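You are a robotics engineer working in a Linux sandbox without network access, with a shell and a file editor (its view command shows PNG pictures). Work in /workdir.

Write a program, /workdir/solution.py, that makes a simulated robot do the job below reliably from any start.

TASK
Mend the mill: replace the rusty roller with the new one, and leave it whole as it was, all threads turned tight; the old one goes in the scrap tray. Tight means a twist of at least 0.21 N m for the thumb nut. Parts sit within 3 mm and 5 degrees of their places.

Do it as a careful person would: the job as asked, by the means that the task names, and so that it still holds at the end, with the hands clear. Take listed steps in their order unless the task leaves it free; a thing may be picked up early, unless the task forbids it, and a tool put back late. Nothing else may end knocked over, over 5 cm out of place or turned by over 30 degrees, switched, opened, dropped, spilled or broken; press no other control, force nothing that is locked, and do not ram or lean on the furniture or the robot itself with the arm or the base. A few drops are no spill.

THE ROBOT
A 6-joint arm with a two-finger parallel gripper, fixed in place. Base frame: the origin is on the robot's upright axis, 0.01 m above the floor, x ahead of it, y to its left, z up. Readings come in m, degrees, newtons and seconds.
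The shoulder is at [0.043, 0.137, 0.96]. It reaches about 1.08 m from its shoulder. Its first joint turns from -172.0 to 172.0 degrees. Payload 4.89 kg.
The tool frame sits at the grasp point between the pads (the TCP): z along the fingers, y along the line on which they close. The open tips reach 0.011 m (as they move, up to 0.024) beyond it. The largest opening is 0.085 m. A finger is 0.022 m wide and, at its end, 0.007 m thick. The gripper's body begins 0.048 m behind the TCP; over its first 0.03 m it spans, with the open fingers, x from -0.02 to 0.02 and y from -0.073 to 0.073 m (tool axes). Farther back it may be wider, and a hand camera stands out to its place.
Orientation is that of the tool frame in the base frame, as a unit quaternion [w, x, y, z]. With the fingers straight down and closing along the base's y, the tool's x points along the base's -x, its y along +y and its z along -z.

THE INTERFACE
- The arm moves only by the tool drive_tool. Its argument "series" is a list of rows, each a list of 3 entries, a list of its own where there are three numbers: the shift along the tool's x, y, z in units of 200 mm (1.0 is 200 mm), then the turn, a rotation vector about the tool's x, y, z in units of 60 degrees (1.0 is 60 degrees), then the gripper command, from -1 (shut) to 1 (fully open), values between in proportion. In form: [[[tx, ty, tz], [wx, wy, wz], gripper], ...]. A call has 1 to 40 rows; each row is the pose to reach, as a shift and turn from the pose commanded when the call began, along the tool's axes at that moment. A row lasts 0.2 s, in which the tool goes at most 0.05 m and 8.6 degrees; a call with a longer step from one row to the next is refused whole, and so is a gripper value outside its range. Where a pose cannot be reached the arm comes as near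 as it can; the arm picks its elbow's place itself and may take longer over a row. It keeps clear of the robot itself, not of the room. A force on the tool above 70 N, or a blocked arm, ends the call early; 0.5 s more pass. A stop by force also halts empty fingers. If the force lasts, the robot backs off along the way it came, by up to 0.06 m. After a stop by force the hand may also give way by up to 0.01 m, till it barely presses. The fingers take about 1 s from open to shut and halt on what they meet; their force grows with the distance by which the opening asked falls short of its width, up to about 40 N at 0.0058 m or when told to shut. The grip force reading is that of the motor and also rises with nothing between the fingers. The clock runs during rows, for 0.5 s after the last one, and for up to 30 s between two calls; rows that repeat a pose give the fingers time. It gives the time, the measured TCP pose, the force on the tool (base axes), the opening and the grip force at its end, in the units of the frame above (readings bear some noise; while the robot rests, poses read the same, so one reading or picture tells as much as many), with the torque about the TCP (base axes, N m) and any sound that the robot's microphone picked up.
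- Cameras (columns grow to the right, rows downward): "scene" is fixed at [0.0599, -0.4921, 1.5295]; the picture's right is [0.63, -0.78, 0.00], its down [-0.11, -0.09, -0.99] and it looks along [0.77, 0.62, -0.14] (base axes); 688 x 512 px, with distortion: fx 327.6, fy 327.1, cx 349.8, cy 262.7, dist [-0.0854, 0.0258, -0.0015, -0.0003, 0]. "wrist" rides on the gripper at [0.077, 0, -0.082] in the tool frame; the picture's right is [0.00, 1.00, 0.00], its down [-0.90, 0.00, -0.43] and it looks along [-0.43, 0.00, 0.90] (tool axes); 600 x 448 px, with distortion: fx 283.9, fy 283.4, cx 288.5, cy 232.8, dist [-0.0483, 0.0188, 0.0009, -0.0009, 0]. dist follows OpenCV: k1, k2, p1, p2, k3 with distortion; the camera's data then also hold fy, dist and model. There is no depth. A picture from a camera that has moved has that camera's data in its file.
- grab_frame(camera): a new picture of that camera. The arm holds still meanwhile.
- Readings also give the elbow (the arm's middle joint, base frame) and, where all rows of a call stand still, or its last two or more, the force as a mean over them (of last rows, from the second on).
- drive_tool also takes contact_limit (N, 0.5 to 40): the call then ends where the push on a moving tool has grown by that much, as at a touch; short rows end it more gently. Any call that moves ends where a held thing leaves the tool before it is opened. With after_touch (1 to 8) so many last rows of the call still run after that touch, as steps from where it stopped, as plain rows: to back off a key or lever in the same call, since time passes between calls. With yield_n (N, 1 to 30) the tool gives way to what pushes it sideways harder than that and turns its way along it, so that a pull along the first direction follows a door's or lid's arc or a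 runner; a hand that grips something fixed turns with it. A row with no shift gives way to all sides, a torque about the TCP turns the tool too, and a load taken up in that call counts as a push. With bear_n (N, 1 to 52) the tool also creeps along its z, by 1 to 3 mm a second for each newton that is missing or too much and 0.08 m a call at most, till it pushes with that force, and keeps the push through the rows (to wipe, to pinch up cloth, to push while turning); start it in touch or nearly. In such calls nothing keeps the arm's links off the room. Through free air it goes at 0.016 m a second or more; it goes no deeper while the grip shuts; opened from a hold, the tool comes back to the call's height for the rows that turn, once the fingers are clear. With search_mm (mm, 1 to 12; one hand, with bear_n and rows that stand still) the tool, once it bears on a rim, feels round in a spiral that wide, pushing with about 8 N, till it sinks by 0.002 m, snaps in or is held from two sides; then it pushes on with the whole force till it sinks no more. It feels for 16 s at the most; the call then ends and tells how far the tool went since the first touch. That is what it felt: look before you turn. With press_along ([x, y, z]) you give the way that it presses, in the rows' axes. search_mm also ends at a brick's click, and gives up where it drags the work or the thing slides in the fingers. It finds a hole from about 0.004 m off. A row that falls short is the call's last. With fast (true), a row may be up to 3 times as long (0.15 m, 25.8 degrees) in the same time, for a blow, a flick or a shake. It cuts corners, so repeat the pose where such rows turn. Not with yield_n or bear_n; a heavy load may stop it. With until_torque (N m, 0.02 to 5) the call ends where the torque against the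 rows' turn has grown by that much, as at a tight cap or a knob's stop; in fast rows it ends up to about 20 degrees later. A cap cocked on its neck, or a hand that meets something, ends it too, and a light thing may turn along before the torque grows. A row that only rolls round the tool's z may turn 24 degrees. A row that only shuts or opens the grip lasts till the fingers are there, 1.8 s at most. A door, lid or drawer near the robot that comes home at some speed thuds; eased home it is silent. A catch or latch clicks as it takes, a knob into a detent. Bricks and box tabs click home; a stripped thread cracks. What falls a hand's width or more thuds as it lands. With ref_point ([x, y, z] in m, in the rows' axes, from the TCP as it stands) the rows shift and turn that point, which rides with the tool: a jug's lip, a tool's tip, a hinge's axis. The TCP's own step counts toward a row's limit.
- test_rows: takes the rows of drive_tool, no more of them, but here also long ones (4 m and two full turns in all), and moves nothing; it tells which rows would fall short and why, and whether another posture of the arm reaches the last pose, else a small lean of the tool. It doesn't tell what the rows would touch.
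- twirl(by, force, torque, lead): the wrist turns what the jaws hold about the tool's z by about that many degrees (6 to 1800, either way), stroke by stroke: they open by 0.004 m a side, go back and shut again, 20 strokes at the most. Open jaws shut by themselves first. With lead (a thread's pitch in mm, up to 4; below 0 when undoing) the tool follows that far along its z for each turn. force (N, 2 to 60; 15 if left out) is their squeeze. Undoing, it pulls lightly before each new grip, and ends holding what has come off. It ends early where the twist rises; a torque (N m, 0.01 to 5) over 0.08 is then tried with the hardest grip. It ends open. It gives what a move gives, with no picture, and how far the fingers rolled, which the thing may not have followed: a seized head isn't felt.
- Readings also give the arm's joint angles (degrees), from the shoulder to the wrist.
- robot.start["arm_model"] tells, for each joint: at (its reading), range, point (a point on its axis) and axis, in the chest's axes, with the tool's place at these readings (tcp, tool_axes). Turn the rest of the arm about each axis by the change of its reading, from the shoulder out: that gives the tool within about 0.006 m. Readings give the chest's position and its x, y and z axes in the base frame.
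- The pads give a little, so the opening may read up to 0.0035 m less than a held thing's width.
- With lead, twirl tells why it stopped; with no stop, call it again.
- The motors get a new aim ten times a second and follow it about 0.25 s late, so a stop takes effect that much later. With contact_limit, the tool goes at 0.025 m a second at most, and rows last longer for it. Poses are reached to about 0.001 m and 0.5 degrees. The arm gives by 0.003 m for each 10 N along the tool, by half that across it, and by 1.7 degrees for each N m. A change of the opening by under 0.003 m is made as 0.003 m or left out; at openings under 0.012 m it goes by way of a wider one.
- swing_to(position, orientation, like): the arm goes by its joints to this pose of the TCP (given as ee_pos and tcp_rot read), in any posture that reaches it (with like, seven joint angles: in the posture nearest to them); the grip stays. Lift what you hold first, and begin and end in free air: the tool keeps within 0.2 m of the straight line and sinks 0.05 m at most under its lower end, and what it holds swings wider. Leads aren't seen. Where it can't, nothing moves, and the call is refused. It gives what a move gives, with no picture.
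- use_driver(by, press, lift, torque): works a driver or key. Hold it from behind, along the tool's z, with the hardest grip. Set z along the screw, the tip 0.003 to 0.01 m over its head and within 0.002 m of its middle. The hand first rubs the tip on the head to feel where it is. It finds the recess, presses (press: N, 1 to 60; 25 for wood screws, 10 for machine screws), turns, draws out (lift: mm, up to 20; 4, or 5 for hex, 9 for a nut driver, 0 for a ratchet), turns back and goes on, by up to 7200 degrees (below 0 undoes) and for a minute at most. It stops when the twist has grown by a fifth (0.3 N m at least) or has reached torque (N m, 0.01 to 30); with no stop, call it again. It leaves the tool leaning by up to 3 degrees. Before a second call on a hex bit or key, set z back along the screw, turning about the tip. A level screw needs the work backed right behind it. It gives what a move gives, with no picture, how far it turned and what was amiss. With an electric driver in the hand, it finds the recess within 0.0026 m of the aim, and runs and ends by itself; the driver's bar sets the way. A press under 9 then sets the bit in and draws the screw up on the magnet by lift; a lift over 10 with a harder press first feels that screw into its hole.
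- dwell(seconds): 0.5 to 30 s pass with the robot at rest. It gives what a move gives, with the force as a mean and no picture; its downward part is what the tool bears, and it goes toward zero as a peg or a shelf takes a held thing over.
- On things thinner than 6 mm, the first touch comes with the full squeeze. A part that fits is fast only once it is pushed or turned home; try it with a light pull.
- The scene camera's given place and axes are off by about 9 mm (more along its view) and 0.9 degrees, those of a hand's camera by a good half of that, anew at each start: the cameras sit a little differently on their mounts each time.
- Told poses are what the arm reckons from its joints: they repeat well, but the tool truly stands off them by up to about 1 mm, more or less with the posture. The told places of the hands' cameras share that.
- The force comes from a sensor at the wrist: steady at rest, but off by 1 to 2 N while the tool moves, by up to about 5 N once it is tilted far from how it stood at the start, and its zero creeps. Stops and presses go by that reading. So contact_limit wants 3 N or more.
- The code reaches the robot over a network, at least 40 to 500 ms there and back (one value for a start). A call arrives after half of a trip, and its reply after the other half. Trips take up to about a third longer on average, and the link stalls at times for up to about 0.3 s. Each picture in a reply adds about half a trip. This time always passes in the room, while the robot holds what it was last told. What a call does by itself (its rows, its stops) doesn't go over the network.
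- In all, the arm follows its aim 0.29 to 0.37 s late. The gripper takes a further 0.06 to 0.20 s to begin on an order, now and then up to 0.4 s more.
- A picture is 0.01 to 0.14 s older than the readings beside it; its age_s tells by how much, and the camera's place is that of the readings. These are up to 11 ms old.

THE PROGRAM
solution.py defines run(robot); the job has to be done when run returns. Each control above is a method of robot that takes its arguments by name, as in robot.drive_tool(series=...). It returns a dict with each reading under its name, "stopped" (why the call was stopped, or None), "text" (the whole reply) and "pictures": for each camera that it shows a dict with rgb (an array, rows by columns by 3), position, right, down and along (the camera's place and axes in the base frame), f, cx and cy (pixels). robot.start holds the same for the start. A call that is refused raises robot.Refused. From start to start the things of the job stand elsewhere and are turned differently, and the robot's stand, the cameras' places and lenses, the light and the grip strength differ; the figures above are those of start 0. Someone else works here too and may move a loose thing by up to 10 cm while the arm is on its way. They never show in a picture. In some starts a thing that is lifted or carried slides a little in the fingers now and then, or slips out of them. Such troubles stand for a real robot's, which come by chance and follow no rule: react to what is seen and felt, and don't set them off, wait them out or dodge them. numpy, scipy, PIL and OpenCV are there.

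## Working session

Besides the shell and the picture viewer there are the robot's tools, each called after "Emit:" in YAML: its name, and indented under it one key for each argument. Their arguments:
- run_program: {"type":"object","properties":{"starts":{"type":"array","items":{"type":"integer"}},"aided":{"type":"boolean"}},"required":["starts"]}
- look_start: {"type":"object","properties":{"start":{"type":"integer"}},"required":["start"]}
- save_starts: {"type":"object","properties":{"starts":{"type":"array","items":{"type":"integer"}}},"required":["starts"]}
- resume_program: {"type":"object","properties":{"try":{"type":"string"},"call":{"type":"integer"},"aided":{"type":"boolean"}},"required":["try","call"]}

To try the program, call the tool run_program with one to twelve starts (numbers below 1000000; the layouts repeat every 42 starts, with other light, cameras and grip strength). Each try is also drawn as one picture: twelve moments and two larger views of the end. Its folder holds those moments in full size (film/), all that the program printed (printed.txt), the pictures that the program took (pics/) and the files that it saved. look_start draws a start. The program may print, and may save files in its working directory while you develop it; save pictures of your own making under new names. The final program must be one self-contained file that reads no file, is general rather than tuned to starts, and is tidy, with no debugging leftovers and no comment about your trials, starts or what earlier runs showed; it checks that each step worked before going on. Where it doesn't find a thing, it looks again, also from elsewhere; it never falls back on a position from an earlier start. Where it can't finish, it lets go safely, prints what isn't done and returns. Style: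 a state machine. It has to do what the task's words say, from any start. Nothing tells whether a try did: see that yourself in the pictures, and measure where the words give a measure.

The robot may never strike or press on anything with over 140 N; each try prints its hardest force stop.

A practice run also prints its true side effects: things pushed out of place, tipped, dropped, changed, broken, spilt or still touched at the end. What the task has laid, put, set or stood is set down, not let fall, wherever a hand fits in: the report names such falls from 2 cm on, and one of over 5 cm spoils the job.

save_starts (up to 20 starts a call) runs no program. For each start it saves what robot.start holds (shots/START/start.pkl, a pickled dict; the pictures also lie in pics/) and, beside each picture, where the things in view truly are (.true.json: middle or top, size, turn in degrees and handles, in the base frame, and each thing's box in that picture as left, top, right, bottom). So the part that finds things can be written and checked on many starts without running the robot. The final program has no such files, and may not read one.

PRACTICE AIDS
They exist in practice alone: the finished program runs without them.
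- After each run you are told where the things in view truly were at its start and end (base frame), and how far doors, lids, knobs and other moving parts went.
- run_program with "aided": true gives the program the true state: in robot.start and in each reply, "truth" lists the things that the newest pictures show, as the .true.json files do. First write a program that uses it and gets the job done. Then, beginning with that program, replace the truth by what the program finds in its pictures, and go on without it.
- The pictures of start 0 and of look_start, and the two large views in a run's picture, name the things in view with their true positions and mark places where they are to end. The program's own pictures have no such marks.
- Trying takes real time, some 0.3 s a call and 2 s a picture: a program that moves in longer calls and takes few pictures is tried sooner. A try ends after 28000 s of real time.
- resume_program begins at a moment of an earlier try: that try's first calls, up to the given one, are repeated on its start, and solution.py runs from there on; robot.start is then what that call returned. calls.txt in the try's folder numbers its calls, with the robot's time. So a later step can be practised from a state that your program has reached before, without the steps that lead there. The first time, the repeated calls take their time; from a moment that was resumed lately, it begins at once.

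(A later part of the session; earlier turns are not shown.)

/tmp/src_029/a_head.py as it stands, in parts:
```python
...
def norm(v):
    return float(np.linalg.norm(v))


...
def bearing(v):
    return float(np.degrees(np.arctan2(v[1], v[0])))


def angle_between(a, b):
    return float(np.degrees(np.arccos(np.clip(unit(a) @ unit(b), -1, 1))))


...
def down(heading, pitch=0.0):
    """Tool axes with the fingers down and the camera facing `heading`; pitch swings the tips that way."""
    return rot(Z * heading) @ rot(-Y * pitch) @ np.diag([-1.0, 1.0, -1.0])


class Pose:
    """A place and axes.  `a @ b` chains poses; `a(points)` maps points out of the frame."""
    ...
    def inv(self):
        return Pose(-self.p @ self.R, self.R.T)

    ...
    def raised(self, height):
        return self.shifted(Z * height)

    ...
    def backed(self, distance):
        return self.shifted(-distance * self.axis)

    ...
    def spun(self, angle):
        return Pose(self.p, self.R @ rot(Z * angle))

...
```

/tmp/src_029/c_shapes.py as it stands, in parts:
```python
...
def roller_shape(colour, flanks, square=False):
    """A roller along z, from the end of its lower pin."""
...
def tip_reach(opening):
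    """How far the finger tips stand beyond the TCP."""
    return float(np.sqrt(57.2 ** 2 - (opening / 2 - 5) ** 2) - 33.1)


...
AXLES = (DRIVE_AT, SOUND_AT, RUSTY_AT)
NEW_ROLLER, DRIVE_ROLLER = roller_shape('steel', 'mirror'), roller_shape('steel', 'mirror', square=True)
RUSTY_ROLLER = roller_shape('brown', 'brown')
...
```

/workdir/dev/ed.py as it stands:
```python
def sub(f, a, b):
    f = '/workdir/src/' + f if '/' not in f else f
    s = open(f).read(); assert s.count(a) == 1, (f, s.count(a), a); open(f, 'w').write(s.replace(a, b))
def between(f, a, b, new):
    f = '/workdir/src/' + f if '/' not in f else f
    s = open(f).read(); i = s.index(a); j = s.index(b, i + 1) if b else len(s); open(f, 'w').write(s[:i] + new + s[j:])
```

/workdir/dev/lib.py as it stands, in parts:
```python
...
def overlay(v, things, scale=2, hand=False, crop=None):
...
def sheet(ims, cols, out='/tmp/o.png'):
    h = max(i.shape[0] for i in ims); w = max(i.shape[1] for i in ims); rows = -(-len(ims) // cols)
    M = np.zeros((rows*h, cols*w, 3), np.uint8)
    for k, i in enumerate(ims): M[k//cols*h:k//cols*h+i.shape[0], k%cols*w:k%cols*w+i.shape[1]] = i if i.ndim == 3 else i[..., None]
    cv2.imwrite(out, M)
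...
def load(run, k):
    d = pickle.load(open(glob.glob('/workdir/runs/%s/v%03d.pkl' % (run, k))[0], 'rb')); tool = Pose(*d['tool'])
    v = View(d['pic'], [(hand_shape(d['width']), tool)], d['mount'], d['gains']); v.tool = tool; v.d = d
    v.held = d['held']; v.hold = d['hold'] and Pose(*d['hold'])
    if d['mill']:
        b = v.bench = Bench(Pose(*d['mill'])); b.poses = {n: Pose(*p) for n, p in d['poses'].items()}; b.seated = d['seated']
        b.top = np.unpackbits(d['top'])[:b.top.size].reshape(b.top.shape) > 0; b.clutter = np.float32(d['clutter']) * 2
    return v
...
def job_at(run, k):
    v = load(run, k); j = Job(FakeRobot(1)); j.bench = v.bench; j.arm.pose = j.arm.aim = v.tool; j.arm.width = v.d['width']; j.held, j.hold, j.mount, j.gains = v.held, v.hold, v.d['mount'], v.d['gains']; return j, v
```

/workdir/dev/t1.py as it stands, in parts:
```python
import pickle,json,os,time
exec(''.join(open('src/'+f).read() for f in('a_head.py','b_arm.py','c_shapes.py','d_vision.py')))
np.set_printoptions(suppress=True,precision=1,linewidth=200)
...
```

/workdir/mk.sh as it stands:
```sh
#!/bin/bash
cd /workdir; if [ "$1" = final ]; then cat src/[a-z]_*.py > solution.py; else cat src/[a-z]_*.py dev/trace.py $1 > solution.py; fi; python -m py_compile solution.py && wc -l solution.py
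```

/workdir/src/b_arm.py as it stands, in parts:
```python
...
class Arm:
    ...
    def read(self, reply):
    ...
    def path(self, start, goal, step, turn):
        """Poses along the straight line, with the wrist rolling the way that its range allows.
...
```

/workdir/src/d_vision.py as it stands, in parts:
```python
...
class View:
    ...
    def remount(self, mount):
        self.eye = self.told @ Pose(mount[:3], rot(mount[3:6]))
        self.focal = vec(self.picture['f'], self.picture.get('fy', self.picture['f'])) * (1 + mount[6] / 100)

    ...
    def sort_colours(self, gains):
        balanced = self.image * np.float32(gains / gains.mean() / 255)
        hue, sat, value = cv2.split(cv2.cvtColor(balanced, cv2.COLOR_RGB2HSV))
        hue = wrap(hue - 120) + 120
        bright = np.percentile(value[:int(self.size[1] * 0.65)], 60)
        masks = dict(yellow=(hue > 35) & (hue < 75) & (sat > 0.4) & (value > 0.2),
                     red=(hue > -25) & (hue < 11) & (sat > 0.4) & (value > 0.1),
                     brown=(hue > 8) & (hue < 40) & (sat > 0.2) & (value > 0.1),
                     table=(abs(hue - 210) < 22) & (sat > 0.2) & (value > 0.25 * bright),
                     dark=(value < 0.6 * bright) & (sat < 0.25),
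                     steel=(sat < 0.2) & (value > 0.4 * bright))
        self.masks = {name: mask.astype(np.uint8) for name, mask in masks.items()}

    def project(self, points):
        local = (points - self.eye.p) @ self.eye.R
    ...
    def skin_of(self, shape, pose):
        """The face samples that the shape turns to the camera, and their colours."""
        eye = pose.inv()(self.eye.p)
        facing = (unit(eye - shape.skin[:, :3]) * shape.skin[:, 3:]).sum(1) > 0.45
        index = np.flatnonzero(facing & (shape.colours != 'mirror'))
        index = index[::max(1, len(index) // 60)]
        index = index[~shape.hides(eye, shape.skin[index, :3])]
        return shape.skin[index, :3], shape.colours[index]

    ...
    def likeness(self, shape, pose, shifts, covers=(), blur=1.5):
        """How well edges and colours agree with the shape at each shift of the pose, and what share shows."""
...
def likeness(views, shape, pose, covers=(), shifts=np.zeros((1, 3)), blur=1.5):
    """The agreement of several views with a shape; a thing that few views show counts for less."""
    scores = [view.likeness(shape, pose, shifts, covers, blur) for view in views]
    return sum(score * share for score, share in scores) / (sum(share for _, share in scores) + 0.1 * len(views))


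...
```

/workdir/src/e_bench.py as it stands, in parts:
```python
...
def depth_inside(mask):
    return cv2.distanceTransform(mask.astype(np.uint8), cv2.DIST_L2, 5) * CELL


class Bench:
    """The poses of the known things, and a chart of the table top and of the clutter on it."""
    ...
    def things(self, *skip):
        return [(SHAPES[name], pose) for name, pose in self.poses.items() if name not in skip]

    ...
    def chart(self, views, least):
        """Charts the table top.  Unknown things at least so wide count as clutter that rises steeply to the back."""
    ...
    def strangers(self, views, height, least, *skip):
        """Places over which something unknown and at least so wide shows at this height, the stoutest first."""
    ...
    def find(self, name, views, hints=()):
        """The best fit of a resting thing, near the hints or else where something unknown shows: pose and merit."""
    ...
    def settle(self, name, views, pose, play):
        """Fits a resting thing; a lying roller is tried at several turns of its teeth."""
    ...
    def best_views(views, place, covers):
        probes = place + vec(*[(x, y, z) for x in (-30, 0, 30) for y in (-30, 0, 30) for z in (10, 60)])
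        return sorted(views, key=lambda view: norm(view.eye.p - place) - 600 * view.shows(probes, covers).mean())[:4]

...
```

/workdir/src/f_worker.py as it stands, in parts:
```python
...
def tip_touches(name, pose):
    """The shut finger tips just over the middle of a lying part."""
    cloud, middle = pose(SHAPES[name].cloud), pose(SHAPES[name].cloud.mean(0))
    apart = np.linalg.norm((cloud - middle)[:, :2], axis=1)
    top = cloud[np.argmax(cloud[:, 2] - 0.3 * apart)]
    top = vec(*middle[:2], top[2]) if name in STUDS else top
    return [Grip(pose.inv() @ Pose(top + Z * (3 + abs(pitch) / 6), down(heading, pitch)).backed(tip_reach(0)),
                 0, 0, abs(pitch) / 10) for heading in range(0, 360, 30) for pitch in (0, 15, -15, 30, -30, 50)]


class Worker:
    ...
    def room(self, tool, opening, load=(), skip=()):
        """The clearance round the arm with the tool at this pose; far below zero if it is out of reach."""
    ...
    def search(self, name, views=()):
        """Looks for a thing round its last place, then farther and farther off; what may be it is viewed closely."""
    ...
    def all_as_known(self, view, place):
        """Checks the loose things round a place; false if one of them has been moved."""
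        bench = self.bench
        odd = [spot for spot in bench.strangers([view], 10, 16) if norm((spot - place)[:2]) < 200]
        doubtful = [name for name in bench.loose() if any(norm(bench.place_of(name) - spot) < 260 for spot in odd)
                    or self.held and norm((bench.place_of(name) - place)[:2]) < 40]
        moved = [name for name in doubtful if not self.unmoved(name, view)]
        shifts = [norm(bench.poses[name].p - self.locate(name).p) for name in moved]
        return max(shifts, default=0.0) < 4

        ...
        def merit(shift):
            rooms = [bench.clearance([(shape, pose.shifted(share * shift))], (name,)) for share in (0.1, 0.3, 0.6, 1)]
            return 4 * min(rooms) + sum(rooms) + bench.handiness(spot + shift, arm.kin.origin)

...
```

Emit:
resume_program:
  try: "030_start44"
  call: 594

```text
start 44: the program ran to its end; ended at 1762 s after 64 calls; force stops 0; side effects: none; picture: runs/036_start44/film.png
truly, at the start (base frame, m): drive roller middle [0.161, 0.717, 0.839], turned 8.0 degrees; roller middle [0.123, 0.687, 0.828], turned -7.0 degrees; roller middle [0.288, 0.577, 0.813], turned -81.0 degrees; bridge plate middle [0.159, 0.7, 0.88], turned -7.0 degrees; bronze bush middle [0.123, 0.687, 0.885], turned -7.0 degrees; bronze bush middle [0.191, 0.68, 0.885], turned -7.0 degrees; mill crank middle [0.167, 0.677, 0.934], turned -82.0 degrees; thumb nut middle [0.072, 0.711, 0.893], turned -7.0 degrees; thumb nut middle [0.247, 0.69, 0.893], turned -7.0 degrees; rusty roller middle [0.191, 0.68, 0.828], turned -7.0 degrees; scrap tray top [0.525, 0.628, 0.749], turned 4.0 degrees; scrap tray middle [0.525, 0.628, 0.76], turned 4.0 degrees
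truly, at the end (base frame, m): 
Trouble in "x": the hand has no room at the right nut
Trouble in "x": the hand has no room at the right nut
Trouble in "x": the hand has no room at the right nut
Trouble in "x": the hand has no room at the right nut
```

```bash
cd /workdir; W=125 ./lg '036*' 'touch|!!|\*\*|find .*\[1\]' | head -14
```

```text
# 036_start44
```

```bash
cd /workdir && cat > /tmp/v.py <<'E'
exec(open('/workdir/dev/lib.py').read())
j, v = job_at('030_start44', 112); b = j.bench; b.inland = depth_inside(b.top); a = j.arm; name = 'right nut'; pose = b.poses[name]
top = pose.p + Z * 7
for pitch in (15, 30, 40, 50, 60, -30, -40, -50):
    out = {}
    for h in range(0, 360, 15):
        t = Pose(top + Z * (3 + abs(pitch) / 6), down(h, pitch)).backed(tip_reach(0))
        r = min(j.room(c, 0, skip=(name,)) for c in (t, t.backed(45), t.raised(35)))
        if r > -90: out[h] = round(float(r))
    print(pitch, out, bearing(pose.p - a.kin.origin).__round__())
E
python /tmp/v.py
```

```text
15 {} 82
30 {} 82
40 {105: -29, 120: 8} 82
50 {105: -44, 120: -30} 82
60 {105: -59, 120: -24} 82
-30 {} 82
-40 {285: -29, 300: 8} 82
-50 {285: -44, 300: -30} 82
```

```bash
cd /workdir && cat > /tmp/e.py <<'E'
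exec(open('/workdir/dev/ed.py').read())
sub('f_worker.py', "for heading in range(0, 360, 30) for pitch in (0, 15, -15, 30, -30, 50)]", "for heading in range(0, 360, 15) for pitch in (0, 15, -15, 30, 40, 50)]")
E
python /tmp/e.py; ./mk.sh
```

```text
2120 solution.py
```

Emit:
run_program:
  starts: [210,211,212,213,214,215,216,217,218,219]

```text
start 210: the program ran to its end; ended at 1671 s after 644 calls; force stops 0; side effects: none; picture: runs/037_start210/film.png
truly, at the start (base frame, m): drive roller middle [0.639, 0.59, 0.825], turned -32.0 degrees; roller middle [0.591, 0.592, 0.814], turned -47.0 degrees; roller middle [0.619, 0.414, 0.799], turned 164.0 degrees; bridge plate middle [0.626, 0.578, 0.867], turned -47.0 degrees; bronze bush middle [0.639, 0.59, 0.872], turned -47.0 degrees; bronze bush middle [0.591, 0.592, 0.872], turned -47.0 degrees; bronze bush middle [0.637, 0.542, 0.872], turned -47.0 degrees; mill crank middle [0.617, 0.555, 0.92], turned -122.0 degrees; thumb nut middle [0.566, 0.643, 0.88], turned -47.0 degrees; thumb nut middle [0.686, 0.514, 0.88], turned -47.0 degrees; rusty roller middle [0.637, 0.542, 0.814], turned -47.0 degrees; scrap tray top [0.917, 0.283, 0.736], turned -75.0 degrees
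truly, at the end (base frame, m): drive roller middle [0.639, 0.59, 0.825], turned -32.0 degrees; roller middle [0.591, 0.591, 0.814], turned -47.0 degrees; roller middle [0.637, 0.541, 0.814], turned -137.0 degrees; bridge plate middle [0.627, 0.578, 0.867], turned -47.0 degrees; bronze bush middle [0.639, 0.589, 0.872], turned -47.0 degrees; bronze bush middle [0.591, 0.591, 0.872], turned -47.0 degrees; bronze bush middle [0.637, 0.541, 0.872], turned -47.0 degrees; mill crank middle [0.617, 0.555, 0.92], turned -122.0 degrees; thumb nut middle [0.566, 0.643, 0.88], turned 47.0 degrees; thumb nut middle [0.686, 0.514, 0.88], turned -15.0 degrees; rusty roller middle [0.901, 0.279, 0.76], turned 109.0 degrees; scrap tray top [0.917, 0.283, 0.736], turned -75.0 degrees

start 211: the program ran to its end; ended at 1706 s after 607 calls; force stops 0; side effects: none; picture: runs/037_start211/film.png
truly, at the start (base frame, m): drive roller middle [0.08, 0.74, 0.84], turned 18.0 degrees; roller middle [0.047, 0.704, 0.829], turned 3.0 degrees; roller middle [0.183, 0.634, 0.814], turned -136.0 degrees; bridge plate middle [0.08, 0.723, 0.881], turned 3.0 degrees; bronze bush middle [0.047, 0.704, 0.886], turned 3.0 degrees; bronze bush middle [0.115, 0.708, 0.886], turned 3.0 degrees; mill crank middle [0.092, 0.701, 0.935], turned -72.0 degrees; thumb nut middle [-0.008, 0.719, 0.894], turned 3.0 degrees; thumb nut middle [0.168, 0.727, 0.894], turned 3.0 degrees; rusty roller middle [0.115, 0.708, 0.829], turned 3.0 degrees; scrap tray top [0.422, 0.75, 0.75], turned 5.0 degrees
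truly, at the end (base frame, m): drive roller middle [0.08, 0.74, 0.84], turned 18.0 degrees; roller middle [0.047, 0.704, 0.829], turned 3.0 degrees; roller middle [0.115, 0.708, 0.829], turned -29.0 degrees; bridge plate middle [0.08, 0.723, 0.881], turned 2.0 degrees; bronze bush middle [0.08, 0.74, 0.886], turned 2.0 degrees; bronze bush middle [0.047, 0.705, 0.886], turned 2.0 degrees; bronze bush middle [0.115, 0.708, 0.886], turned 2.0 degrees; mill crank middle [0.092, 0.701, 0.935], turned -72.0 degrees; thumb nut middle [-0.008, 0.719, 0.894], turned -101.0 degrees; thumb nut middle [0.168, 0.727, 0.894], turned 17.0 degrees; rusty roller middle [0.418, 0.753, 0.775], turned -174.0 degrees; scrap tray top [0.422, 0.75, 0.75], turned 5.0 degrees

start 212: the program ran to its end; ended at 1773 s after 642 calls; force stops 0; side effects: none; picture: runs/037_start212/film.png
truly, at the start (base frame, m): drive roller middle [0.161, 0.717, 0.839], turned 8.0 degrees; roller middle [0.123, 0.687, 0.829], turned -7.0 degrees; roller middle [0.288, 0.577, 0.814], turned -81.0 degrees; bridge plate middle [0.159, 0.7, 0.881], turned -7.0 degrees; bronze bush middle [0.123, 0.687, 0.886], turned -7.0 degrees; bronze bush middle [0.191, 0.68, 0.886], turned -7.0 degrees; mill crank middle [0.167, 0.677, 0.935], turned -82.0 degrees; thumb nut middle [0.072, 0.711, 0.894], turned -7.0 degrees; thumb nut middle [0.247, 0.69, 0.894], turned -7.0 degrees; rusty roller middle [0.191, 0.68, 0.829], turned -7.0 degrees; scrap tray top [0.525, 0.628, 0.75], turned 4.0 degrees
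truly, at the end (base frame, m): drive roller middle [0.161, 0.717, 0.839], turned 8.0 degrees; roller middle [0.123, 0.687, 0.829], turned -7.0 degrees; roller middle [0.191, 0.679, 0.829], turned 25.0 degrees; bridge plate middle [0.159, 0.701, 0.881], turned -7.0 degrees; bronze bush middle [0.161, 0.717, 0.886], turned -7.0 degrees; bronze bush middle [0.123, 0.688, 0.886], turned -7.0 degrees; bronze bush middle [0.191, 0.68, 0.886], turned -7.0 degrees; mill crank middle [0.167, 0.677, 0.935], turned -82.0 degrees; thumb nut middle [0.072, 0.711, 0.894], turned -118.0 degrees; thumb nut middle [0.247, 0.69, 0.894], turned 141.0 degrees; rusty roller middle [0.525, 0.624, 0.774], turned 2.0 degrees; scrap tray top [0.525, 0.628, 0.75], turned 4.0 degrees
Trouble in "tighten the left nut": the fingers did not shut on the left nut

start 213: the program ran to its end; ended at 1736 s after 593 calls; force stops 0; side effects: none; picture: runs/037_start213/film.png
truly, at the start (base frame, m): drive roller middle [0.188, 0.732, 0.829], turned 9.0 degrees; roller middle [0.15, 0.702, 0.818], turned -6.0 degrees; roller middle [0.344, 0.631, 0.803], turned 159.0 degrees; bridge plate middle [0.186, 0.716, 0.87], turned -6.0 degrees; bronze bush middle [0.188, 0.732, 0.875], turned -6.0 degrees; bronze bush middle [0.15, 0.702, 0.875], turned -6.0 degrees; mill crank middle [0.194, 0.692, 0.924], turned -81.0 degrees; thumb nut middle [0.098, 0.725, 0.883], turned -6.0 degrees; thumb nut middle [0.273, 0.706, 0.883], turned -6.0 degrees; rusty roller middle [0.217, 0.695, 0.818], turned -6.0 degrees; scrap tray top [0.532, 0.662, 0.739], turned 20.0 degrees
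truly, at the end (base frame, m): drive roller middle [0.188, 0.732, 0.829], turned 8.0 degrees; roller middle [0.15, 0.702, 0.818], turned -6.0 degrees; roller middle [0.217, 0.695, 0.818], turned -95.0 degrees; bridge plate middle [0.186, 0.716, 0.87], turned -6.0 degrees; bronze bush middle [0.188, 0.732, 0.875], turned -6.0 degrees; bronze bush middle [0.15, 0.702, 0.875], turned -6.0 degrees; bronze bush middle [0.217, 0.695, 0.876], turned -6.0 degrees; mill crank middle [0.193, 0.692, 0.924], turned -81.0 degrees; thumb nut middle [0.098, 0.725, 0.883], turned 119.0 degrees; thumb nut middle [0.273, 0.706, 0.883], turned 5.0 degrees; rusty roller middle [0.538, 0.648, 0.764], turned 109.0 degrees; scrap tray top [0.532, 0.662, 0.739], turned 20.0 degrees

start 214: the program ran to its end; ended at 2007 s after 619 calls; force stops 0; side effects: none; picture: runs/037_start214/film.png
truly, at the start (base frame, m): drive roller middle [0.666, -0.125, 0.84], turned -71.0 degrees; roller middle [0.63, -0.093, 0.829], turned -86.0 degrees; roller middle [0.568, -0.323, 0.814], turned -87.0 degrees; bridge plate middle [0.649, -0.126, 0.881], turned -86.0 degrees; bronze bush middle [0.63, -0.093, 0.886], turned -86.0 degrees; bronze bush middle [0.635, -0.161, 0.886], turned -86.0 degrees; mill crank middle [0.627, -0.138, 0.935], turned -161.0 degrees; thumb nut middle [0.643, -0.038, 0.894], turned -86.0 degrees; thumb nut middle [0.655, -0.214, 0.894], turned -86.0 degrees; rusty roller middle [0.635, -0.161, 0.829], turned -86.0 degrees; scrap tray top [0.757, -0.485, 0.75], turned -65.0 degrees
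truly, at the end (base frame, m): drive roller middle [0.666, -0.125, 0.84], turned -72.0 degrees; roller middle [0.63, -0.093, 0.829], turned -86.0 degrees; roller middle [0.635, -0.161, 0.829], turned -58.0 degrees; bridge plate middle [0.649, -0.126, 0.881], turned -86.0 degrees; bronze bush middle [0.666, -0.125, 0.887], turned -86.0 degrees; bronze bush middle [0.63, -0.093, 0.886], turned -86.0 degrees; bronze bush middle [0.635, -0.161, 0.887], turned -86.0 degrees; mill crank middle [0.628, -0.137, 0.935], turned -162.0 degrees; thumb nut middle [0.643, -0.038, 0.894], turned -78.0 degrees; thumb nut middle [0.655, -0.214, 0.894], turned 15.0 degrees; rusty roller middle [0.746, -0.499, 0.775], turned -60.0 degrees; scrap tray top [0.758, -0.485, 0.75], turned -65.0 degrees

start 215: the program ran to its end; ended at 724 s after 158 calls; force stops 5, the hardest at 86 N; side effects: none; picture: runs/037_start215/film.png
truly, at the start (base frame, m): drive roller middle [0.23, 0.754, 0.831], turned 10.0 degrees; roller middle [0.194, 0.723, 0.821], turned -5.0 degrees; roller middle [0.422, 0.782, 0.806], turned -46.0 degrees; bridge plate middle [0.229, 0.737, 0.873], turned -5.0 degrees; bronze bush middle [0.194, 0.723, 0.878], turned -5.0 degrees; mill crank middle [0.238, 0.714, 0.927], turned -80.0 degrees; thumb nut middle [0.141, 0.744, 0.886], turned -5.0 degrees; thumb nut middle [0.317, 0.729, 0.886], turned -5.0 degrees; rusty roller middle [0.261, 0.717, 0.821], turned -5.0 degrees; scrap tray top [0.614, 0.76, 0.742], turned 9.0 degrees
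truly, at the end (base frame, m): drive roller middle [0.23, 0.754, 0.831], turned 10.0 degrees; roller middle [0.194, 0.723, 0.821], turned -5.0 degrees; roller middle [0.422, 0.782, 0.806], turned -46.0 degrees; bridge plate middle [0.229, 0.737, 0.873], turned -5.0 degrees; bronze bush middle [0.23, 0.754, 0.878], turned -5.0 degrees; bronze bush middle [0.194, 0.723, 0.878], turned -5.0 degrees; bronze bush middle [0.261, 0.717, 0.878], turned -5.0 degrees; mill crank middle [0.28, 0.863, 0.768], turned -169.0 degrees; thumb nut middle [0.064, 0.631, 0.745], turned 159.0 degrees; thumb nut middle [0.19, 0.859, 0.745], turned -34.0 degrees; rusty roller middle [0.261, 0.717, 0.821], turned -5.0 degrees; scrap tray top [0.614, 0.76, 0.742], turned 9.0 degrees
Trouble in "undo the left nut": it slipped out of the fingers
Trouble in "undo the right nut": a move ended early: stopped in row 9: the force on the tool passed its limit at 86 N (the readings are from after the stop); the commanded pose is now the measured one
Trouble in "undo the right nut": a move ended early: stopped in row 6: the force on the tool passed its limit at 84 N (the readings are from after the stop); the commanded pose is now the measured one
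Trouble in "undo the right nut": a move ended early: stopped in row 6: the force on the tool passed its limit at 84 N (the readings are from after the stop); the commanded pose is now the measured one
Trouble in "undo the right nut": a move ended early: stopped in row 6: the force on the tool passed its limit at 82 N (the readings are from after the stop); the commanded pose is now the measured one
While letting go: a move ended early: stopped in row 6: the force on the tool passed its limit at 86 N (the readings are from after the stop); the commanded pose is now the measured one
Not done: undo the right nut; take off the bridge; clear the tray; draw the rusty roller; scrap the rusty roller; gather the parts; fit the new roller; put on the bridge; tighten the left nut; tighten the right nut; seat the bushes; put on the crank; check the tray; withdraw

start 216: the program ran to its end; ended at 1691 s after 613 calls; force stops 0; side effects: none; picture: runs/037_start216/film.png
truly, at the start (base frame, m): drive roller middle [0.196, 0.8, 0.826], turned 8.0 degrees; roller middle [0.158, 0.77, 0.816], turned -7.0 degrees; roller middle [0.454, 0.866, 0.801], turned -22.0 degrees; bridge plate middle [0.194, 0.783, 0.868], turned -7.0 degrees; bronze bush middle [0.196, 0.8, 0.873], turned -7.0 degrees; bronze bush middle [0.158, 0.77, 0.873], turned -7.0 degrees; mill crank middle [0.202, 0.759, 0.922], turned -82.0 degrees; thumb nut middle [0.106, 0.793, 0.881], turned -7.0 degrees; thumb nut middle [0.281, 0.773, 0.881], turned -7.0 degrees; rusty roller middle [0.226, 0.762, 0.816], turned -7.0 degrees; scrap tray top [0.565, 0.686, 0.737], turned 8.0 degrees
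truly, at the end (base frame, m): drive roller middle [0.196, 0.8, 0.826], turned 8.0 degrees; roller middle [0.158, 0.77, 0.816], turned -7.0 degrees; roller middle [0.226, 0.762, 0.816], turned 54.0 degrees; bridge plate middle [0.194, 0.783, 0.868], turned -7.0 degrees; bronze bush middle [0.158, 0.77, 0.873], turned -7.0 degrees; bronze bush middle [0.226, 0.762, 0.873], turned -7.0 degrees; mill crank middle [0.202, 0.759, 0.922], turned -82.0 degrees; thumb nut middle [0.106, 0.793, 0.881], turned -126.0 degrees; thumb nut middle [0.281, 0.773, 0.881], turned 85.0 degrees; rusty roller middle [0.556, 0.687, 0.762], turned -166.0 degrees; scrap tray top [0.565, 0.686, 0.737], turned 8.0 degrees

start 217: the program ran to its end; ended at 2013 s after 603 calls; force stops 0; side effects: none; picture: runs/037_start217/film.png
truly, at the start (base frame, m): drive roller middle [0.553, 0.526, 0.828], turned -24.0 degrees; roller middle [0.505, 0.521, 0.818], turned -39.0 degrees; roller middle [0.658, 0.535, 0.803], turned 45.0 degrees; bridge plate middle [0.543, 0.513, 0.87], turned -39.0 degrees; bronze bush middle [0.553, 0.526, 0.875], turned -39.0 degrees; bronze bush middle [0.505, 0.521, 0.875], turned -39.0 degrees; bronze bush middle [0.558, 0.478, 0.875], turned -39.0 degrees; mill crank middle [0.537, 0.488, 0.924], turned -114.0 degrees; thumb nut middle [0.474, 0.568, 0.883], turned -39.0 degrees; thumb nut middle [0.611, 0.457, 0.883], turned -39.0 degrees; rusty roller middle [0.558, 0.478, 0.818], turned -39.0 degrees; scrap tray top [0.847, 0.298, 0.739], turned -28.0 degrees
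truly, at the end (base frame, m): drive roller middle [0.553, 0.526, 0.828], turned -24.0 degrees; roller middle [0.505, 0.521, 0.818], turned -39.0 degrees; roller middle [0.559, 0.478, 0.818], turned 109.0 degrees; bridge plate middle [0.543, 0.512, 0.87], turned -39.0 degrees; bronze bush middle [0.553, 0.526, 0.875], turned -39.0 degrees; bronze bush middle [0.506, 0.52, 0.875], turned -39.0 degrees; bronze bush middle [0.559, 0.478, 0.875], turned -39.0 degrees; mill crank middle [0.537, 0.488, 0.924], turned -114.0 degrees; thumb nut middle [0.474, 0.568, 0.883], turned 80.0 degrees; thumb nut middle [0.611, 0.457, 0.883], turned 9.0 degrees; rusty roller middle [0.867, 0.291, 0.763], turned 157.0 degrees; scrap tray top [0.847, 0.298, 0.739], turned -28.0 degrees

start 218: the program ran to its end; ended at 1762 s after 605 calls; force stops 0; side effects: none; picture: runs/037_start218/film.png
truly, at the start (base frame, m): drive roller middle [0.873, -0.152, 0.841], turned -76.0 degrees; roller middle [0.84, -0.117, 0.83], turned -91.0 degrees; roller middle [0.968, -0.289, 0.815], turned -157.0 degrees; bridge plate middle [0.856, -0.151, 0.882], turned -91.0 degrees; bronze bush middle [0.873, -0.152, 0.887], turned -91.0 degrees; bronze bush middle [0.84, -0.117, 0.887], turned -91.0 degrees; bronze bush middle [0.838, -0.185, 0.887], turned -91.0 degrees; mill crank middle [0.833, -0.161, 0.936], turned -166.0 degrees; thumb nut middle [0.858, -0.063, 0.895], turned -91.0 degrees; thumb nut middle [0.854, -0.239, 0.895], turned -91.0 degrees; rusty roller middle [0.838, -0.185, 0.83], turned -91.0 degrees; scrap tray top [0.886, -0.529, 0.751], turned -81.0 degrees
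truly, at the end (base frame, m): drive roller middle [0.873, -0.152, 0.841], turned -76.0 degrees; roller middle [0.84, -0.117, 0.83], turned -91.0 degrees; roller middle [0.838, -0.185, 0.83], turned 118.0 degrees; bridge plate middle [0.856, -0.151, 0.882], turned -91.0 degrees; bronze bush middle [0.873, -0.152, 0.887], turned -91.0 degrees; bronze bush middle [0.84, -0.117, 0.887], turned -91.0 degrees; bronze bush middle [0.838, -0.185, 0.887], turned -91.0 degrees; mill crank middle [0.833, -0.161, 0.936], turned -166.0 degrees; thumb nut middle [0.858, -0.063, 0.895], turned 117.0 degrees; thumb nut middle [0.854, -0.239, 0.895], turned -135.0 degrees; rusty roller middle [0.888, -0.521, 0.775], turned -87.0 degrees; scrap tray top [0.886, -0.529, 0.751], turned -81.0 degrees

start 219: the program ran to its end; ended at 1704 s after 600 calls; force stops 0; side effects: none; picture: runs/037_start219/film.png
truly, at the start (base frame, m): drive roller middle [0.55, 0.493, 0.825], turned -30.0 degrees; roller middle [0.502, 0.493, 0.814], turned -45.0 degrees; roller middle [0.591, 0.23, 0.799], turned 140.0 degrees; bridge plate middle [0.538, 0.481, 0.866], turned -45.0 degrees; bronze bush middle [0.55, 0.493, 0.871], turned -45.0 degrees; bronze bush middle [0.502, 0.493, 0.871], turned -45.0 degrees; bronze bush middle [0.55, 0.445, 0.871], turned -45.0 degrees; mill crank middle [0.529, 0.457, 0.92], turned -120.0 degrees; thumb nut middle [0.476, 0.543, 0.879], turned -45.0 degrees; thumb nut middle [0.6, 0.418, 0.879], turned -45.0 degrees; rusty roller middle [0.55, 0.445, 0.814], turned -45.0 degrees; scrap tray top [0.806, 0.252, 0.735], turned -21.0 degrees
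truly, at the end (base frame, m): drive roller middle [0.55, 0.493, 0.825], turned -30.0 degrees; roller middle [0.502, 0.493, 0.814], turned -45.0 degrees; roller middle [0.55, 0.444, 0.814], turned -166.0 degrees; bridge plate middle [0.538, 0.481, 0.866], turned -45.0 degrees; bronze bush middle [0.55, 0.493, 0.871], turned -45.0 degrees; bronze bush middle [0.502, 0.493, 0.872], turned -45.0 degrees; bronze bush middle [0.55, 0.445, 0.872], turned -45.0 degrees; mill crank middle [0.53, 0.457, 0.92], turned -120.0 degrees; thumb nut middle [0.476, 0.543, 0.879], turned 163.0 degrees; thumb nut middle [0.6, 0.418, 0.879], turned -14.0 degrees; rusty roller middle [0.802, 0.237, 0.76], turned 158.0 degrees; scrap tray top [0.806, 0.252, 0.735], turned -21.0 degrees
```

```bash
cd /workdir; W=135 ./lg '037_start215' '.' | sed -n '/undo the right nut/,$p' | head -24; W=135 ./lg '037_start212' '.' | sed -n '/tighten the left nut/,/twirl/p' | head -18
```

```text
120 p26 == undo the right nut
120 p26 choose right nut [88. 0. 13.] y-0.0 t0.0 . -> grip(h71 l-0 o45) 
120 p26 choose right nut [88. 0. 13.] y-0.0 t0.0 . -> grip(h71 l-0 o45) 
120 p26 choose right nut [88. 0. 13.] y-0.0 t0.0 . -> grip(h71 l-0 o45) 
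120 p26 choose right nut [88. 0. 13.] y-0.0 t0.0 . None -> grip(h71 l-0 o45) 
136 p26 twirl (-1,) 4 @[88.4 0.1 44.4] y41.2 t0.6 F[0.2 0.1 -1.2] w29.5 stopped: it has come off its thread and is still held
138 p27 sight right nut False shift [-0.2 0.3 0.6] turn [-0. 0.1 0.] merit 0.49 w29.5
139 p27 route right nut [89 0 42] [89 0 42] [89 0 42] [180 70 42] [180 70 -53] [180 70 -53]
141 p27 ** ['stopped in row 9: the force on the tool passed its limit at 86 N (the readings are from af']
141 p27 !! Trouble('a move ended early: stopped in row 9: the force on the tool passed its limit at 86 N (the readings are from after t
141 p27 > recover .
142 p28 sight right nut True shift [-0.2 -0.4 -1.1] turn [-0. -1.7 0.1] merit 0.41 w29.5
144 p28 ** ['stopped in row 6: the force on the tool passed its limit at 84 N (the readings are from af']
144 p28 ! recover Trouble('a move ended early: stopped in row 6: the force on the tool passed its limit at 84 N (the readings are from 
144 p28 > recover .
145 p29 sight right nut True shift [0. 0. 0.] turn [0. 0. 0.] merit 0.38 w29.5
147 p29 ** ['stopped in row 6: the force on the tool passed its limit at 84 N (the readings are from af']
147 p29 ! recover Trouble('a move ended early: stopped in row 6: the force on the tool passed its limit at 84 N (the readings are from 
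147 p29 > recover .
148 p30 sight right nut True shift [0. 0. 0.] turn [0. 0. 0.] merit 0.41 w29.5
150 p30 ** ['stopped in row 6: the force on the tool passed its limit at 82 N (the readings are from af']
150 p30 ! recover Trouble('a move ended early: stopped in row 6: the force on the tool passed its limit at 82 N (the readings are from 
150 p30 > recover .
151 p31 sight right nut True shift [0. 0. 0.] turn [0. 0. 0.] merit 0.44 w29.5
384 p65 == tighten the left nut
384 p65 choose left nut [-179.8 70.6 -127.5] y149.4 t0.3 . -> grip(h-52 l-0 o45) 
391 p67 merit left nut 2 [-179.5 70.6 -128.3] y146.3 t0.0 0.88
391 p67 choose left nut [-179.5 70.6 -128.3] y146.3 t0.0 . None -> grip(h-49 l-0 o45) 
395 p68 all_as_known . [-10.7 791. 770.4] -> True 
397 p69 merit left nut 1 [-179.5 70.4 -128.3] y141.6 t0.0 0.87
397 p69 unmoved left nut . -> True 
410 p69 !! Trouble('the fingers did not shut on the left nut')
410 p69 > recover .
412 p69 == tighten the left nut
412 p69 choose left nut [-179.5 70.6 -128.3] y146.3 t0.0 . -> grip(h-49 l-0 o45) 
424 p73 find left nut [4] -> ([-132.9 115.2 -128.3] y9.6 t0.0 1.01) (4s cpu)
430 p75 find left nut [6] [1] -> ([-132.8 115.2 -128.3] y7.3 t0.0 0.97) 
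430 p75 choose left nut [-132.8 115.2 -128.3] y7.3 t0.0 . None -> grip(h56 l-0 o45) 
435 p76 merit crank 1 [47.4 144.1 -132.] y-164.5 t16.0 1.13
435 p76 unmoved crank . -> True 
435 p76 merit left nut 1 [-133. 115.2 -128.3] y13.3 t0.0 0.75
435 p76 unmoved left nut . -> True 
```

```bash
cd /workdir && W=135 ./lg '037_start215' 'find ' | head -14; cat > /tmp/v.py <<'E'
exec(open('/workdir/dev/lib.py').read())
b = load('037_start215', 20).bench; true = Pose([422, 782, b.floor]).spun(-46)
sheet([cv2.resize(overlay(load('037_start215', k), [(NEW_ROLLER, b.poses['new roller'])], 1), None, fx=0.7, fy=0.7, interpolation=cv2.INTER_AREA) for k in (4, 5, 8, 9, 10, 12)], 3)
E
python /tmp/v.py
```

```text
# 037_start215
0 p0 == find the mill
40 p14 == find the loose things
40 p14 find tray [11] -> ([383. 54.8 -135.3] y14.0 t0.0 0.99) (11s cpu)
40 p14 find stand [11] -> ([225.2 -30.4 -135.3] y90.0 t0.0 1.03) (2s cpu)
40 p14 find new roller [11] -> ([-52.3 76.2 -131.6] y95.4 t85.4 0.79) (17s cpu)
102 p20 find left nut [2] -> ([27.9 300.7 -120.2] y-48.1 t96.4 1.37) 
108 p22 find left nut [4] [1] -> ([19. 282.9 -120.3] y-120.0 t89.8 0.15) 
114 p24 find left nut [6] -> ([-154.9 -119.4 -128.3] y2.8 t0.0 0.98) (3s cpu)
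120 p26 find left nut [8] [1] -> ([-154.8 -119.2 -128.3] y4.4 t0.0 1.08) 
```

View /tmp/o.png

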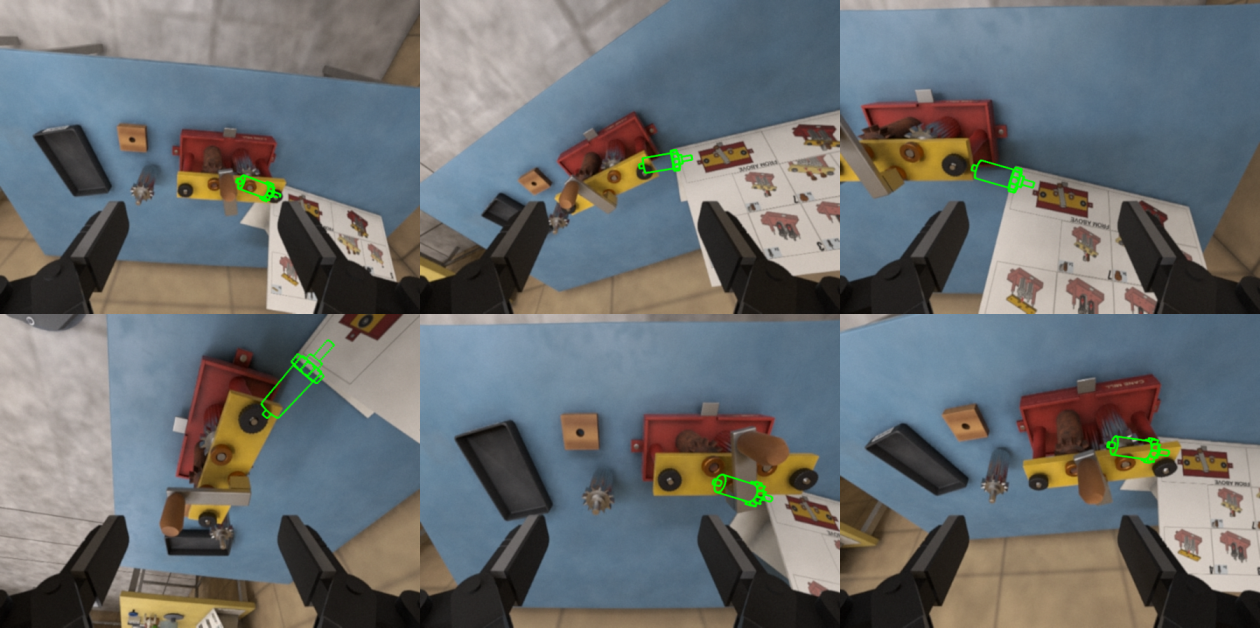

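```bash
cd /workdir && cat > dev/t8.py <<'E'
exec(open('/workdir/dev/lib.py').read())
import re
def first_views(run):
    k = int(re.search(r'p(\d+) +== find the loose', open('runs/%s/log.txt' % run).read())[1])
    later = load(run, k + 1); vs = [load(run, i) for i in range(k - 10, k + 1)]
    for v in vs: v.remount(later.d['mount']); v.sort_colours(later.d['gains'])
    b = Bench(later.bench.mill); b.chart(vs, 160)
    for n in ('tray', 'stand'): b.poses[n] = later.bench.poses[n]
    return b, vs
E
cat > /tmp/v.py <<'E'
exec(open('/workdir/dev/t8.py').read())
ims = []
for run, t in (('037_start215', (422, 782, -46)), ('030_start30', (259, 759, -170)), ('030_start49', (658, 535, 45))):
    b, vs = first_views(run); true = Pose([t[0], t[1], b.floor]).spun(t[2]); n = 'new roller'
    near = b.best_views(vs, true.p, b.things()); p = b.settle(n, near, true, 0)
    print(run, 'true', b.merit(n, near, true), b.merit(n, near, p), b.merit(n, vs, p), (true.inv() @ p).p, [vs.index(v) for v in near])
    print('  per view', ['%.2f/%.1f' % (s[0] / 0.45, h) for s, h in (v.likeness(NEW_ROLLER, p, np.zeros((1, 3)), b.things(), 1.0) for v in vs)])
    print('  strangers', [round(norm(s - true.p)) for s in b.strangers(vs, 98, 6)], [round(norm(s - true.p)) for s in b.strangers(vs, 10, 6)])
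    ims += [overlay(v, [], 2, crop=(true(Z * 70), 50)) for v in near[:2]]
    if '215' in run:
        f = load(run, 20).bench.poses[n]; print('  false', b.merit(n, vs, f), ['%.2f/%.1f' % (s[0] / 0.45, h) for s, h in (v.likeness(NEW_ROLLER, f, np.zeros((1, 3)), b.things(), 1.0) for v in vs)])
sheet(ims, 6)
E
python /tmp/v.py
```

```text
037_start215 true 0.6546121756965627 0.6819835515816813 0.6481318590935253 [ 0.22 -0.3   0.  ] [10, 6, 7, 8]
  per view ['0.76/1.0', '0.61/0.8', '0.88/1.0', '0.71/0.5', '0.00/0.0', '0.52/0.7', '0.64/1.0', '0.60/1.0', '0.82/1.0', '0.72/0.9', '0.98/0.9']
  strangers [4] [340, 345]
  false 0.5076971990218778 ['0.00/0.0', '0.85/0.8', '0.01/0.6', '0.39/0.1', '0.63/0.9', '1.07/0.8', '0.04/0.2', '0.00/0.0', '0.00/0.0', '0.99/1.0', '0.16/0.9']
030_start30 true 0.5238887727798663 0.5922836275158158 0.601019442947651 [-0.39 -1.16  0.  ] [10, 9, 6, 3]
  per view ['0.63/1.0', '0.62/0.9', '0.77/1.0', '0.65/1.0', '0.00/0.0', '0.74/0.9', '0.59/1.0', '0.63/1.0', '0.71/1.0', '0.74/1.0', '0.63/1.0']
  strangers [3, 252] [243]
030_start49 true 0.7475511714201847 0.7771193543493127 0.6952409710713566 [ 0.34 -0.4   0.  ] [10, 9, 3, 2]
  per view ['0.62/0.7', '0.53/0.5', '0.87/1.0', '0.94/1.0', '0.94/0.6', '0.89/0.7', '0.71/0.9', '0.00/0.0', '0.64/0.4', '0.88/1.0', '0.74/1.0']
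  strangers [1, 233] [237, 21]
```

View /tmp/o.png

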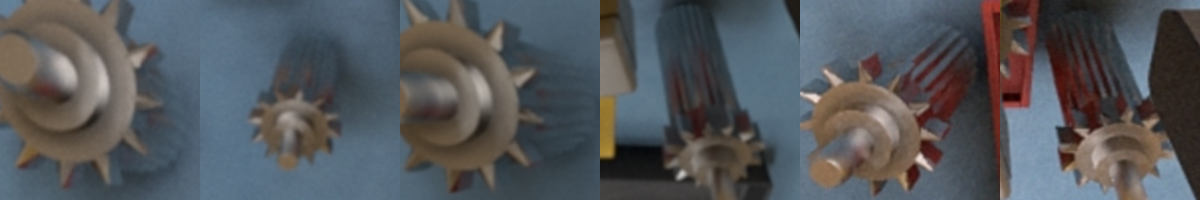

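```bash
cd /workdir && cat > /tmp/e.py <<'E'
exec(open('/workdir/dev/ed.py').read())
sub('c_shapes.py', "roller_shape('steel', 'mirror'), roller_shape('steel', 'mirror', square=True)", "roller_shape('bright', 'mirror'), roller_shape('bright', 'mirror', square=True)")
sub('d_vision.py', '''                     steel=(sat < 0.2) & (value > 0.4 * bright))
''', '''                     steel=(sat < 0.2) & (value > 0.4 * bright))
        masks['mirror'] = (sat < 0.2) | (abs(hue - 35) < 15) & (sat < 0.45)     # grey, or with the walls' tan in it
        masks['bright'] = masks['mirror'] & (value > 0.4 * bright)
''')
sub('d_vision.py', '''"""The face samples that the shape turns to the camera, and their colours."""''', '''"""The face samples that the shape turns to the camera, and their colours; not those that mirror the table."""''')
sub('d_vision.py', "facing & (shape.colours != 'mirror'))", "facing & ((shape.colours != 'mirror') | (shape.skin[:, 3:] @ pose.R[2] > 0.75)))")
E
python /tmp/e.py; cat > dev/t9.py <<'E'
exec(open('/workdir/dev/t8.py').read())
from multiprocessing import Pool
cv2.setNumThreads(1)
def one(run):
    try:
        b, vs = first_views(run)
    except Exception as e: return None
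    n = 'new roller'; old = re.search(r'find new roller \[11\] -> \(\[(.*?)\].* t([\d.]+) ([\d.]+)\)', open('runs/%s/log.txt' % run).read())
    if not old: return None
    seen = []
    def better(best, name, views, guess, play):
        r = Bench.better(b, (None, 0), name, views, guess, play); seen.append(r); return (None, 0)
    b.better = better; b.find(n, vs); seen = sorted([s for s in seen if s[0]], key=lambda s: -s[1]); p, m = seen[0]
    other = max([s[1] for s in seen if norm(s[0](Z * 95) - p(Z * 95)) > 15 or angle_between(s[0].axis, p.axis) > 15] + [0])
    return '%s t%.0f old %s new %.2f other %.2f%s' % (run[9:], p.tilt, old[3], m, other, ' MOVED' * (norm(b.mill.inv()(p.p) - np.array(old[1].split(), float)) > 5))
runs = {}
for r in sorted(os.listdir('runs')):
    if r >= '021' and os.path.exists('runs/%s/v015.pkl' % r) and 'find the loose' in open('runs/%s/log.txt' % r).read(): runs[r[9:]] = r
print(len(runs))
with Pool(os.cpu_count()) as P: print('; '.join(x for x in P.map(one, list(runs.values())) if x))
E
nproc; OMP_NUM_THREADS=1 OPENBLAS_NUM_THREADS=1 timeout 570 python dev/t9.py
```

```text
2
52
1 t0 old 1.16 new 1.26 other 0.41; 24 t85 old 0.91 new 1.02 other 0.47; 130 t0 old 1.15 new 1.21 other 0.54; 132 t1 old 0.74 new 0.80 other 0.63; 134 t1 old 0.73 new 0.94 other 0.52; 136 t64 old 0.99 new 1.00 other 0.59; 139 t0 old 1.03 new 1.09 other 0.54; 144 t84 old 0.92 new 1.05 other 0.63; 147 t0 old 1.14 new 1.23 other 0.42; 148 t54 old 0.90 new 1.00 other 0.42; 152 t85 old 0.82 new 0.97 other 0.54; 153 t1 old 0.66 new 0.84 other 0.54; 162 t1 old 0.73 new 0.84 other 0.55; 167 t86 old 1.11 new 1.19 other 0.61; 0 t0 old 1.24 new 1.30 other 0.50; 12 t0 old 0.99 new 1.04 other 0.62; 14 t0 old 0.83 new 0.90 other 0.55; 15 t0 old 1.04 new 1.13 other 0.62; 2 t0 old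 1.20 new 1.26 other 0.48; 3 t0 old 1.11 new 1.15 other 0.50; 5 t0 old 0.76 new 0.87 other 0.54; 7 t0 old 0.75 new 0.90 other 0.51; 9 t0 old 1.00 new 1.03 other 0.50; 11 t0 old 0.75 new 0.88 other 0.48; 16 t0 old 0.70 new 0.81 other 0.50; 17 t0 old 1.10 new 1.13 other 0.55; 19 t0 old 1.10 new 1.15 other 0.47; 20 t0 old 0.89 new 1.01 other 0.61; 4 t0 old 1.19 new 1.27 other 0.58; 23 t0 old 1.13 new 1.19 other 0.49; 25 t0 old 1.13 new 1.25 other 0.46; 28 t0 old 1.07 new 1.16 other 0.59; 13 t0 old 1.10 new 1.14 other 0.51; 29 t0 old 0.69 new 0.83 other 0.42; 30 t1 old 0.59 new 0.77 other 0.51; 6 t1 old 0.65 new 0.72 other 0.56; 44 t0 old 1.16 new 1.26 other 0.50; 45 t0 old 1.07 new 1.19 other 0.47; 46 t1 old 1.24 new 1.32 other 0.53; 47 t0 old 0.69 new 0.79 other 0.43; 48 t0 old 0.76 new 0.85 other 0.61; 49 t0 old 0.76 new 0.99 other 0.56; 210 t0 old 1.20 new 1.27 other 0.49; 211 t0 old 1.08 new 1.17 other 0.40; 212 t0 old 1.24 new 1.34 other 0.44; 213 t0 old 1.06 new 1.18 other 0.62; 214 t0 old 1.02 new 1.05 other 0.51; 215 t0 old 0.79 new 0.79 other 0.57 MOVED; 216 t0 old 0.66 new 0.73 other 0.61; 217 t0 old 0.69 new 0.83 other 0.50; 218 t1 old 0.76 new 0.97 other 0.50; 219 t0 old 1.14 new 1.22 other 0.45
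```

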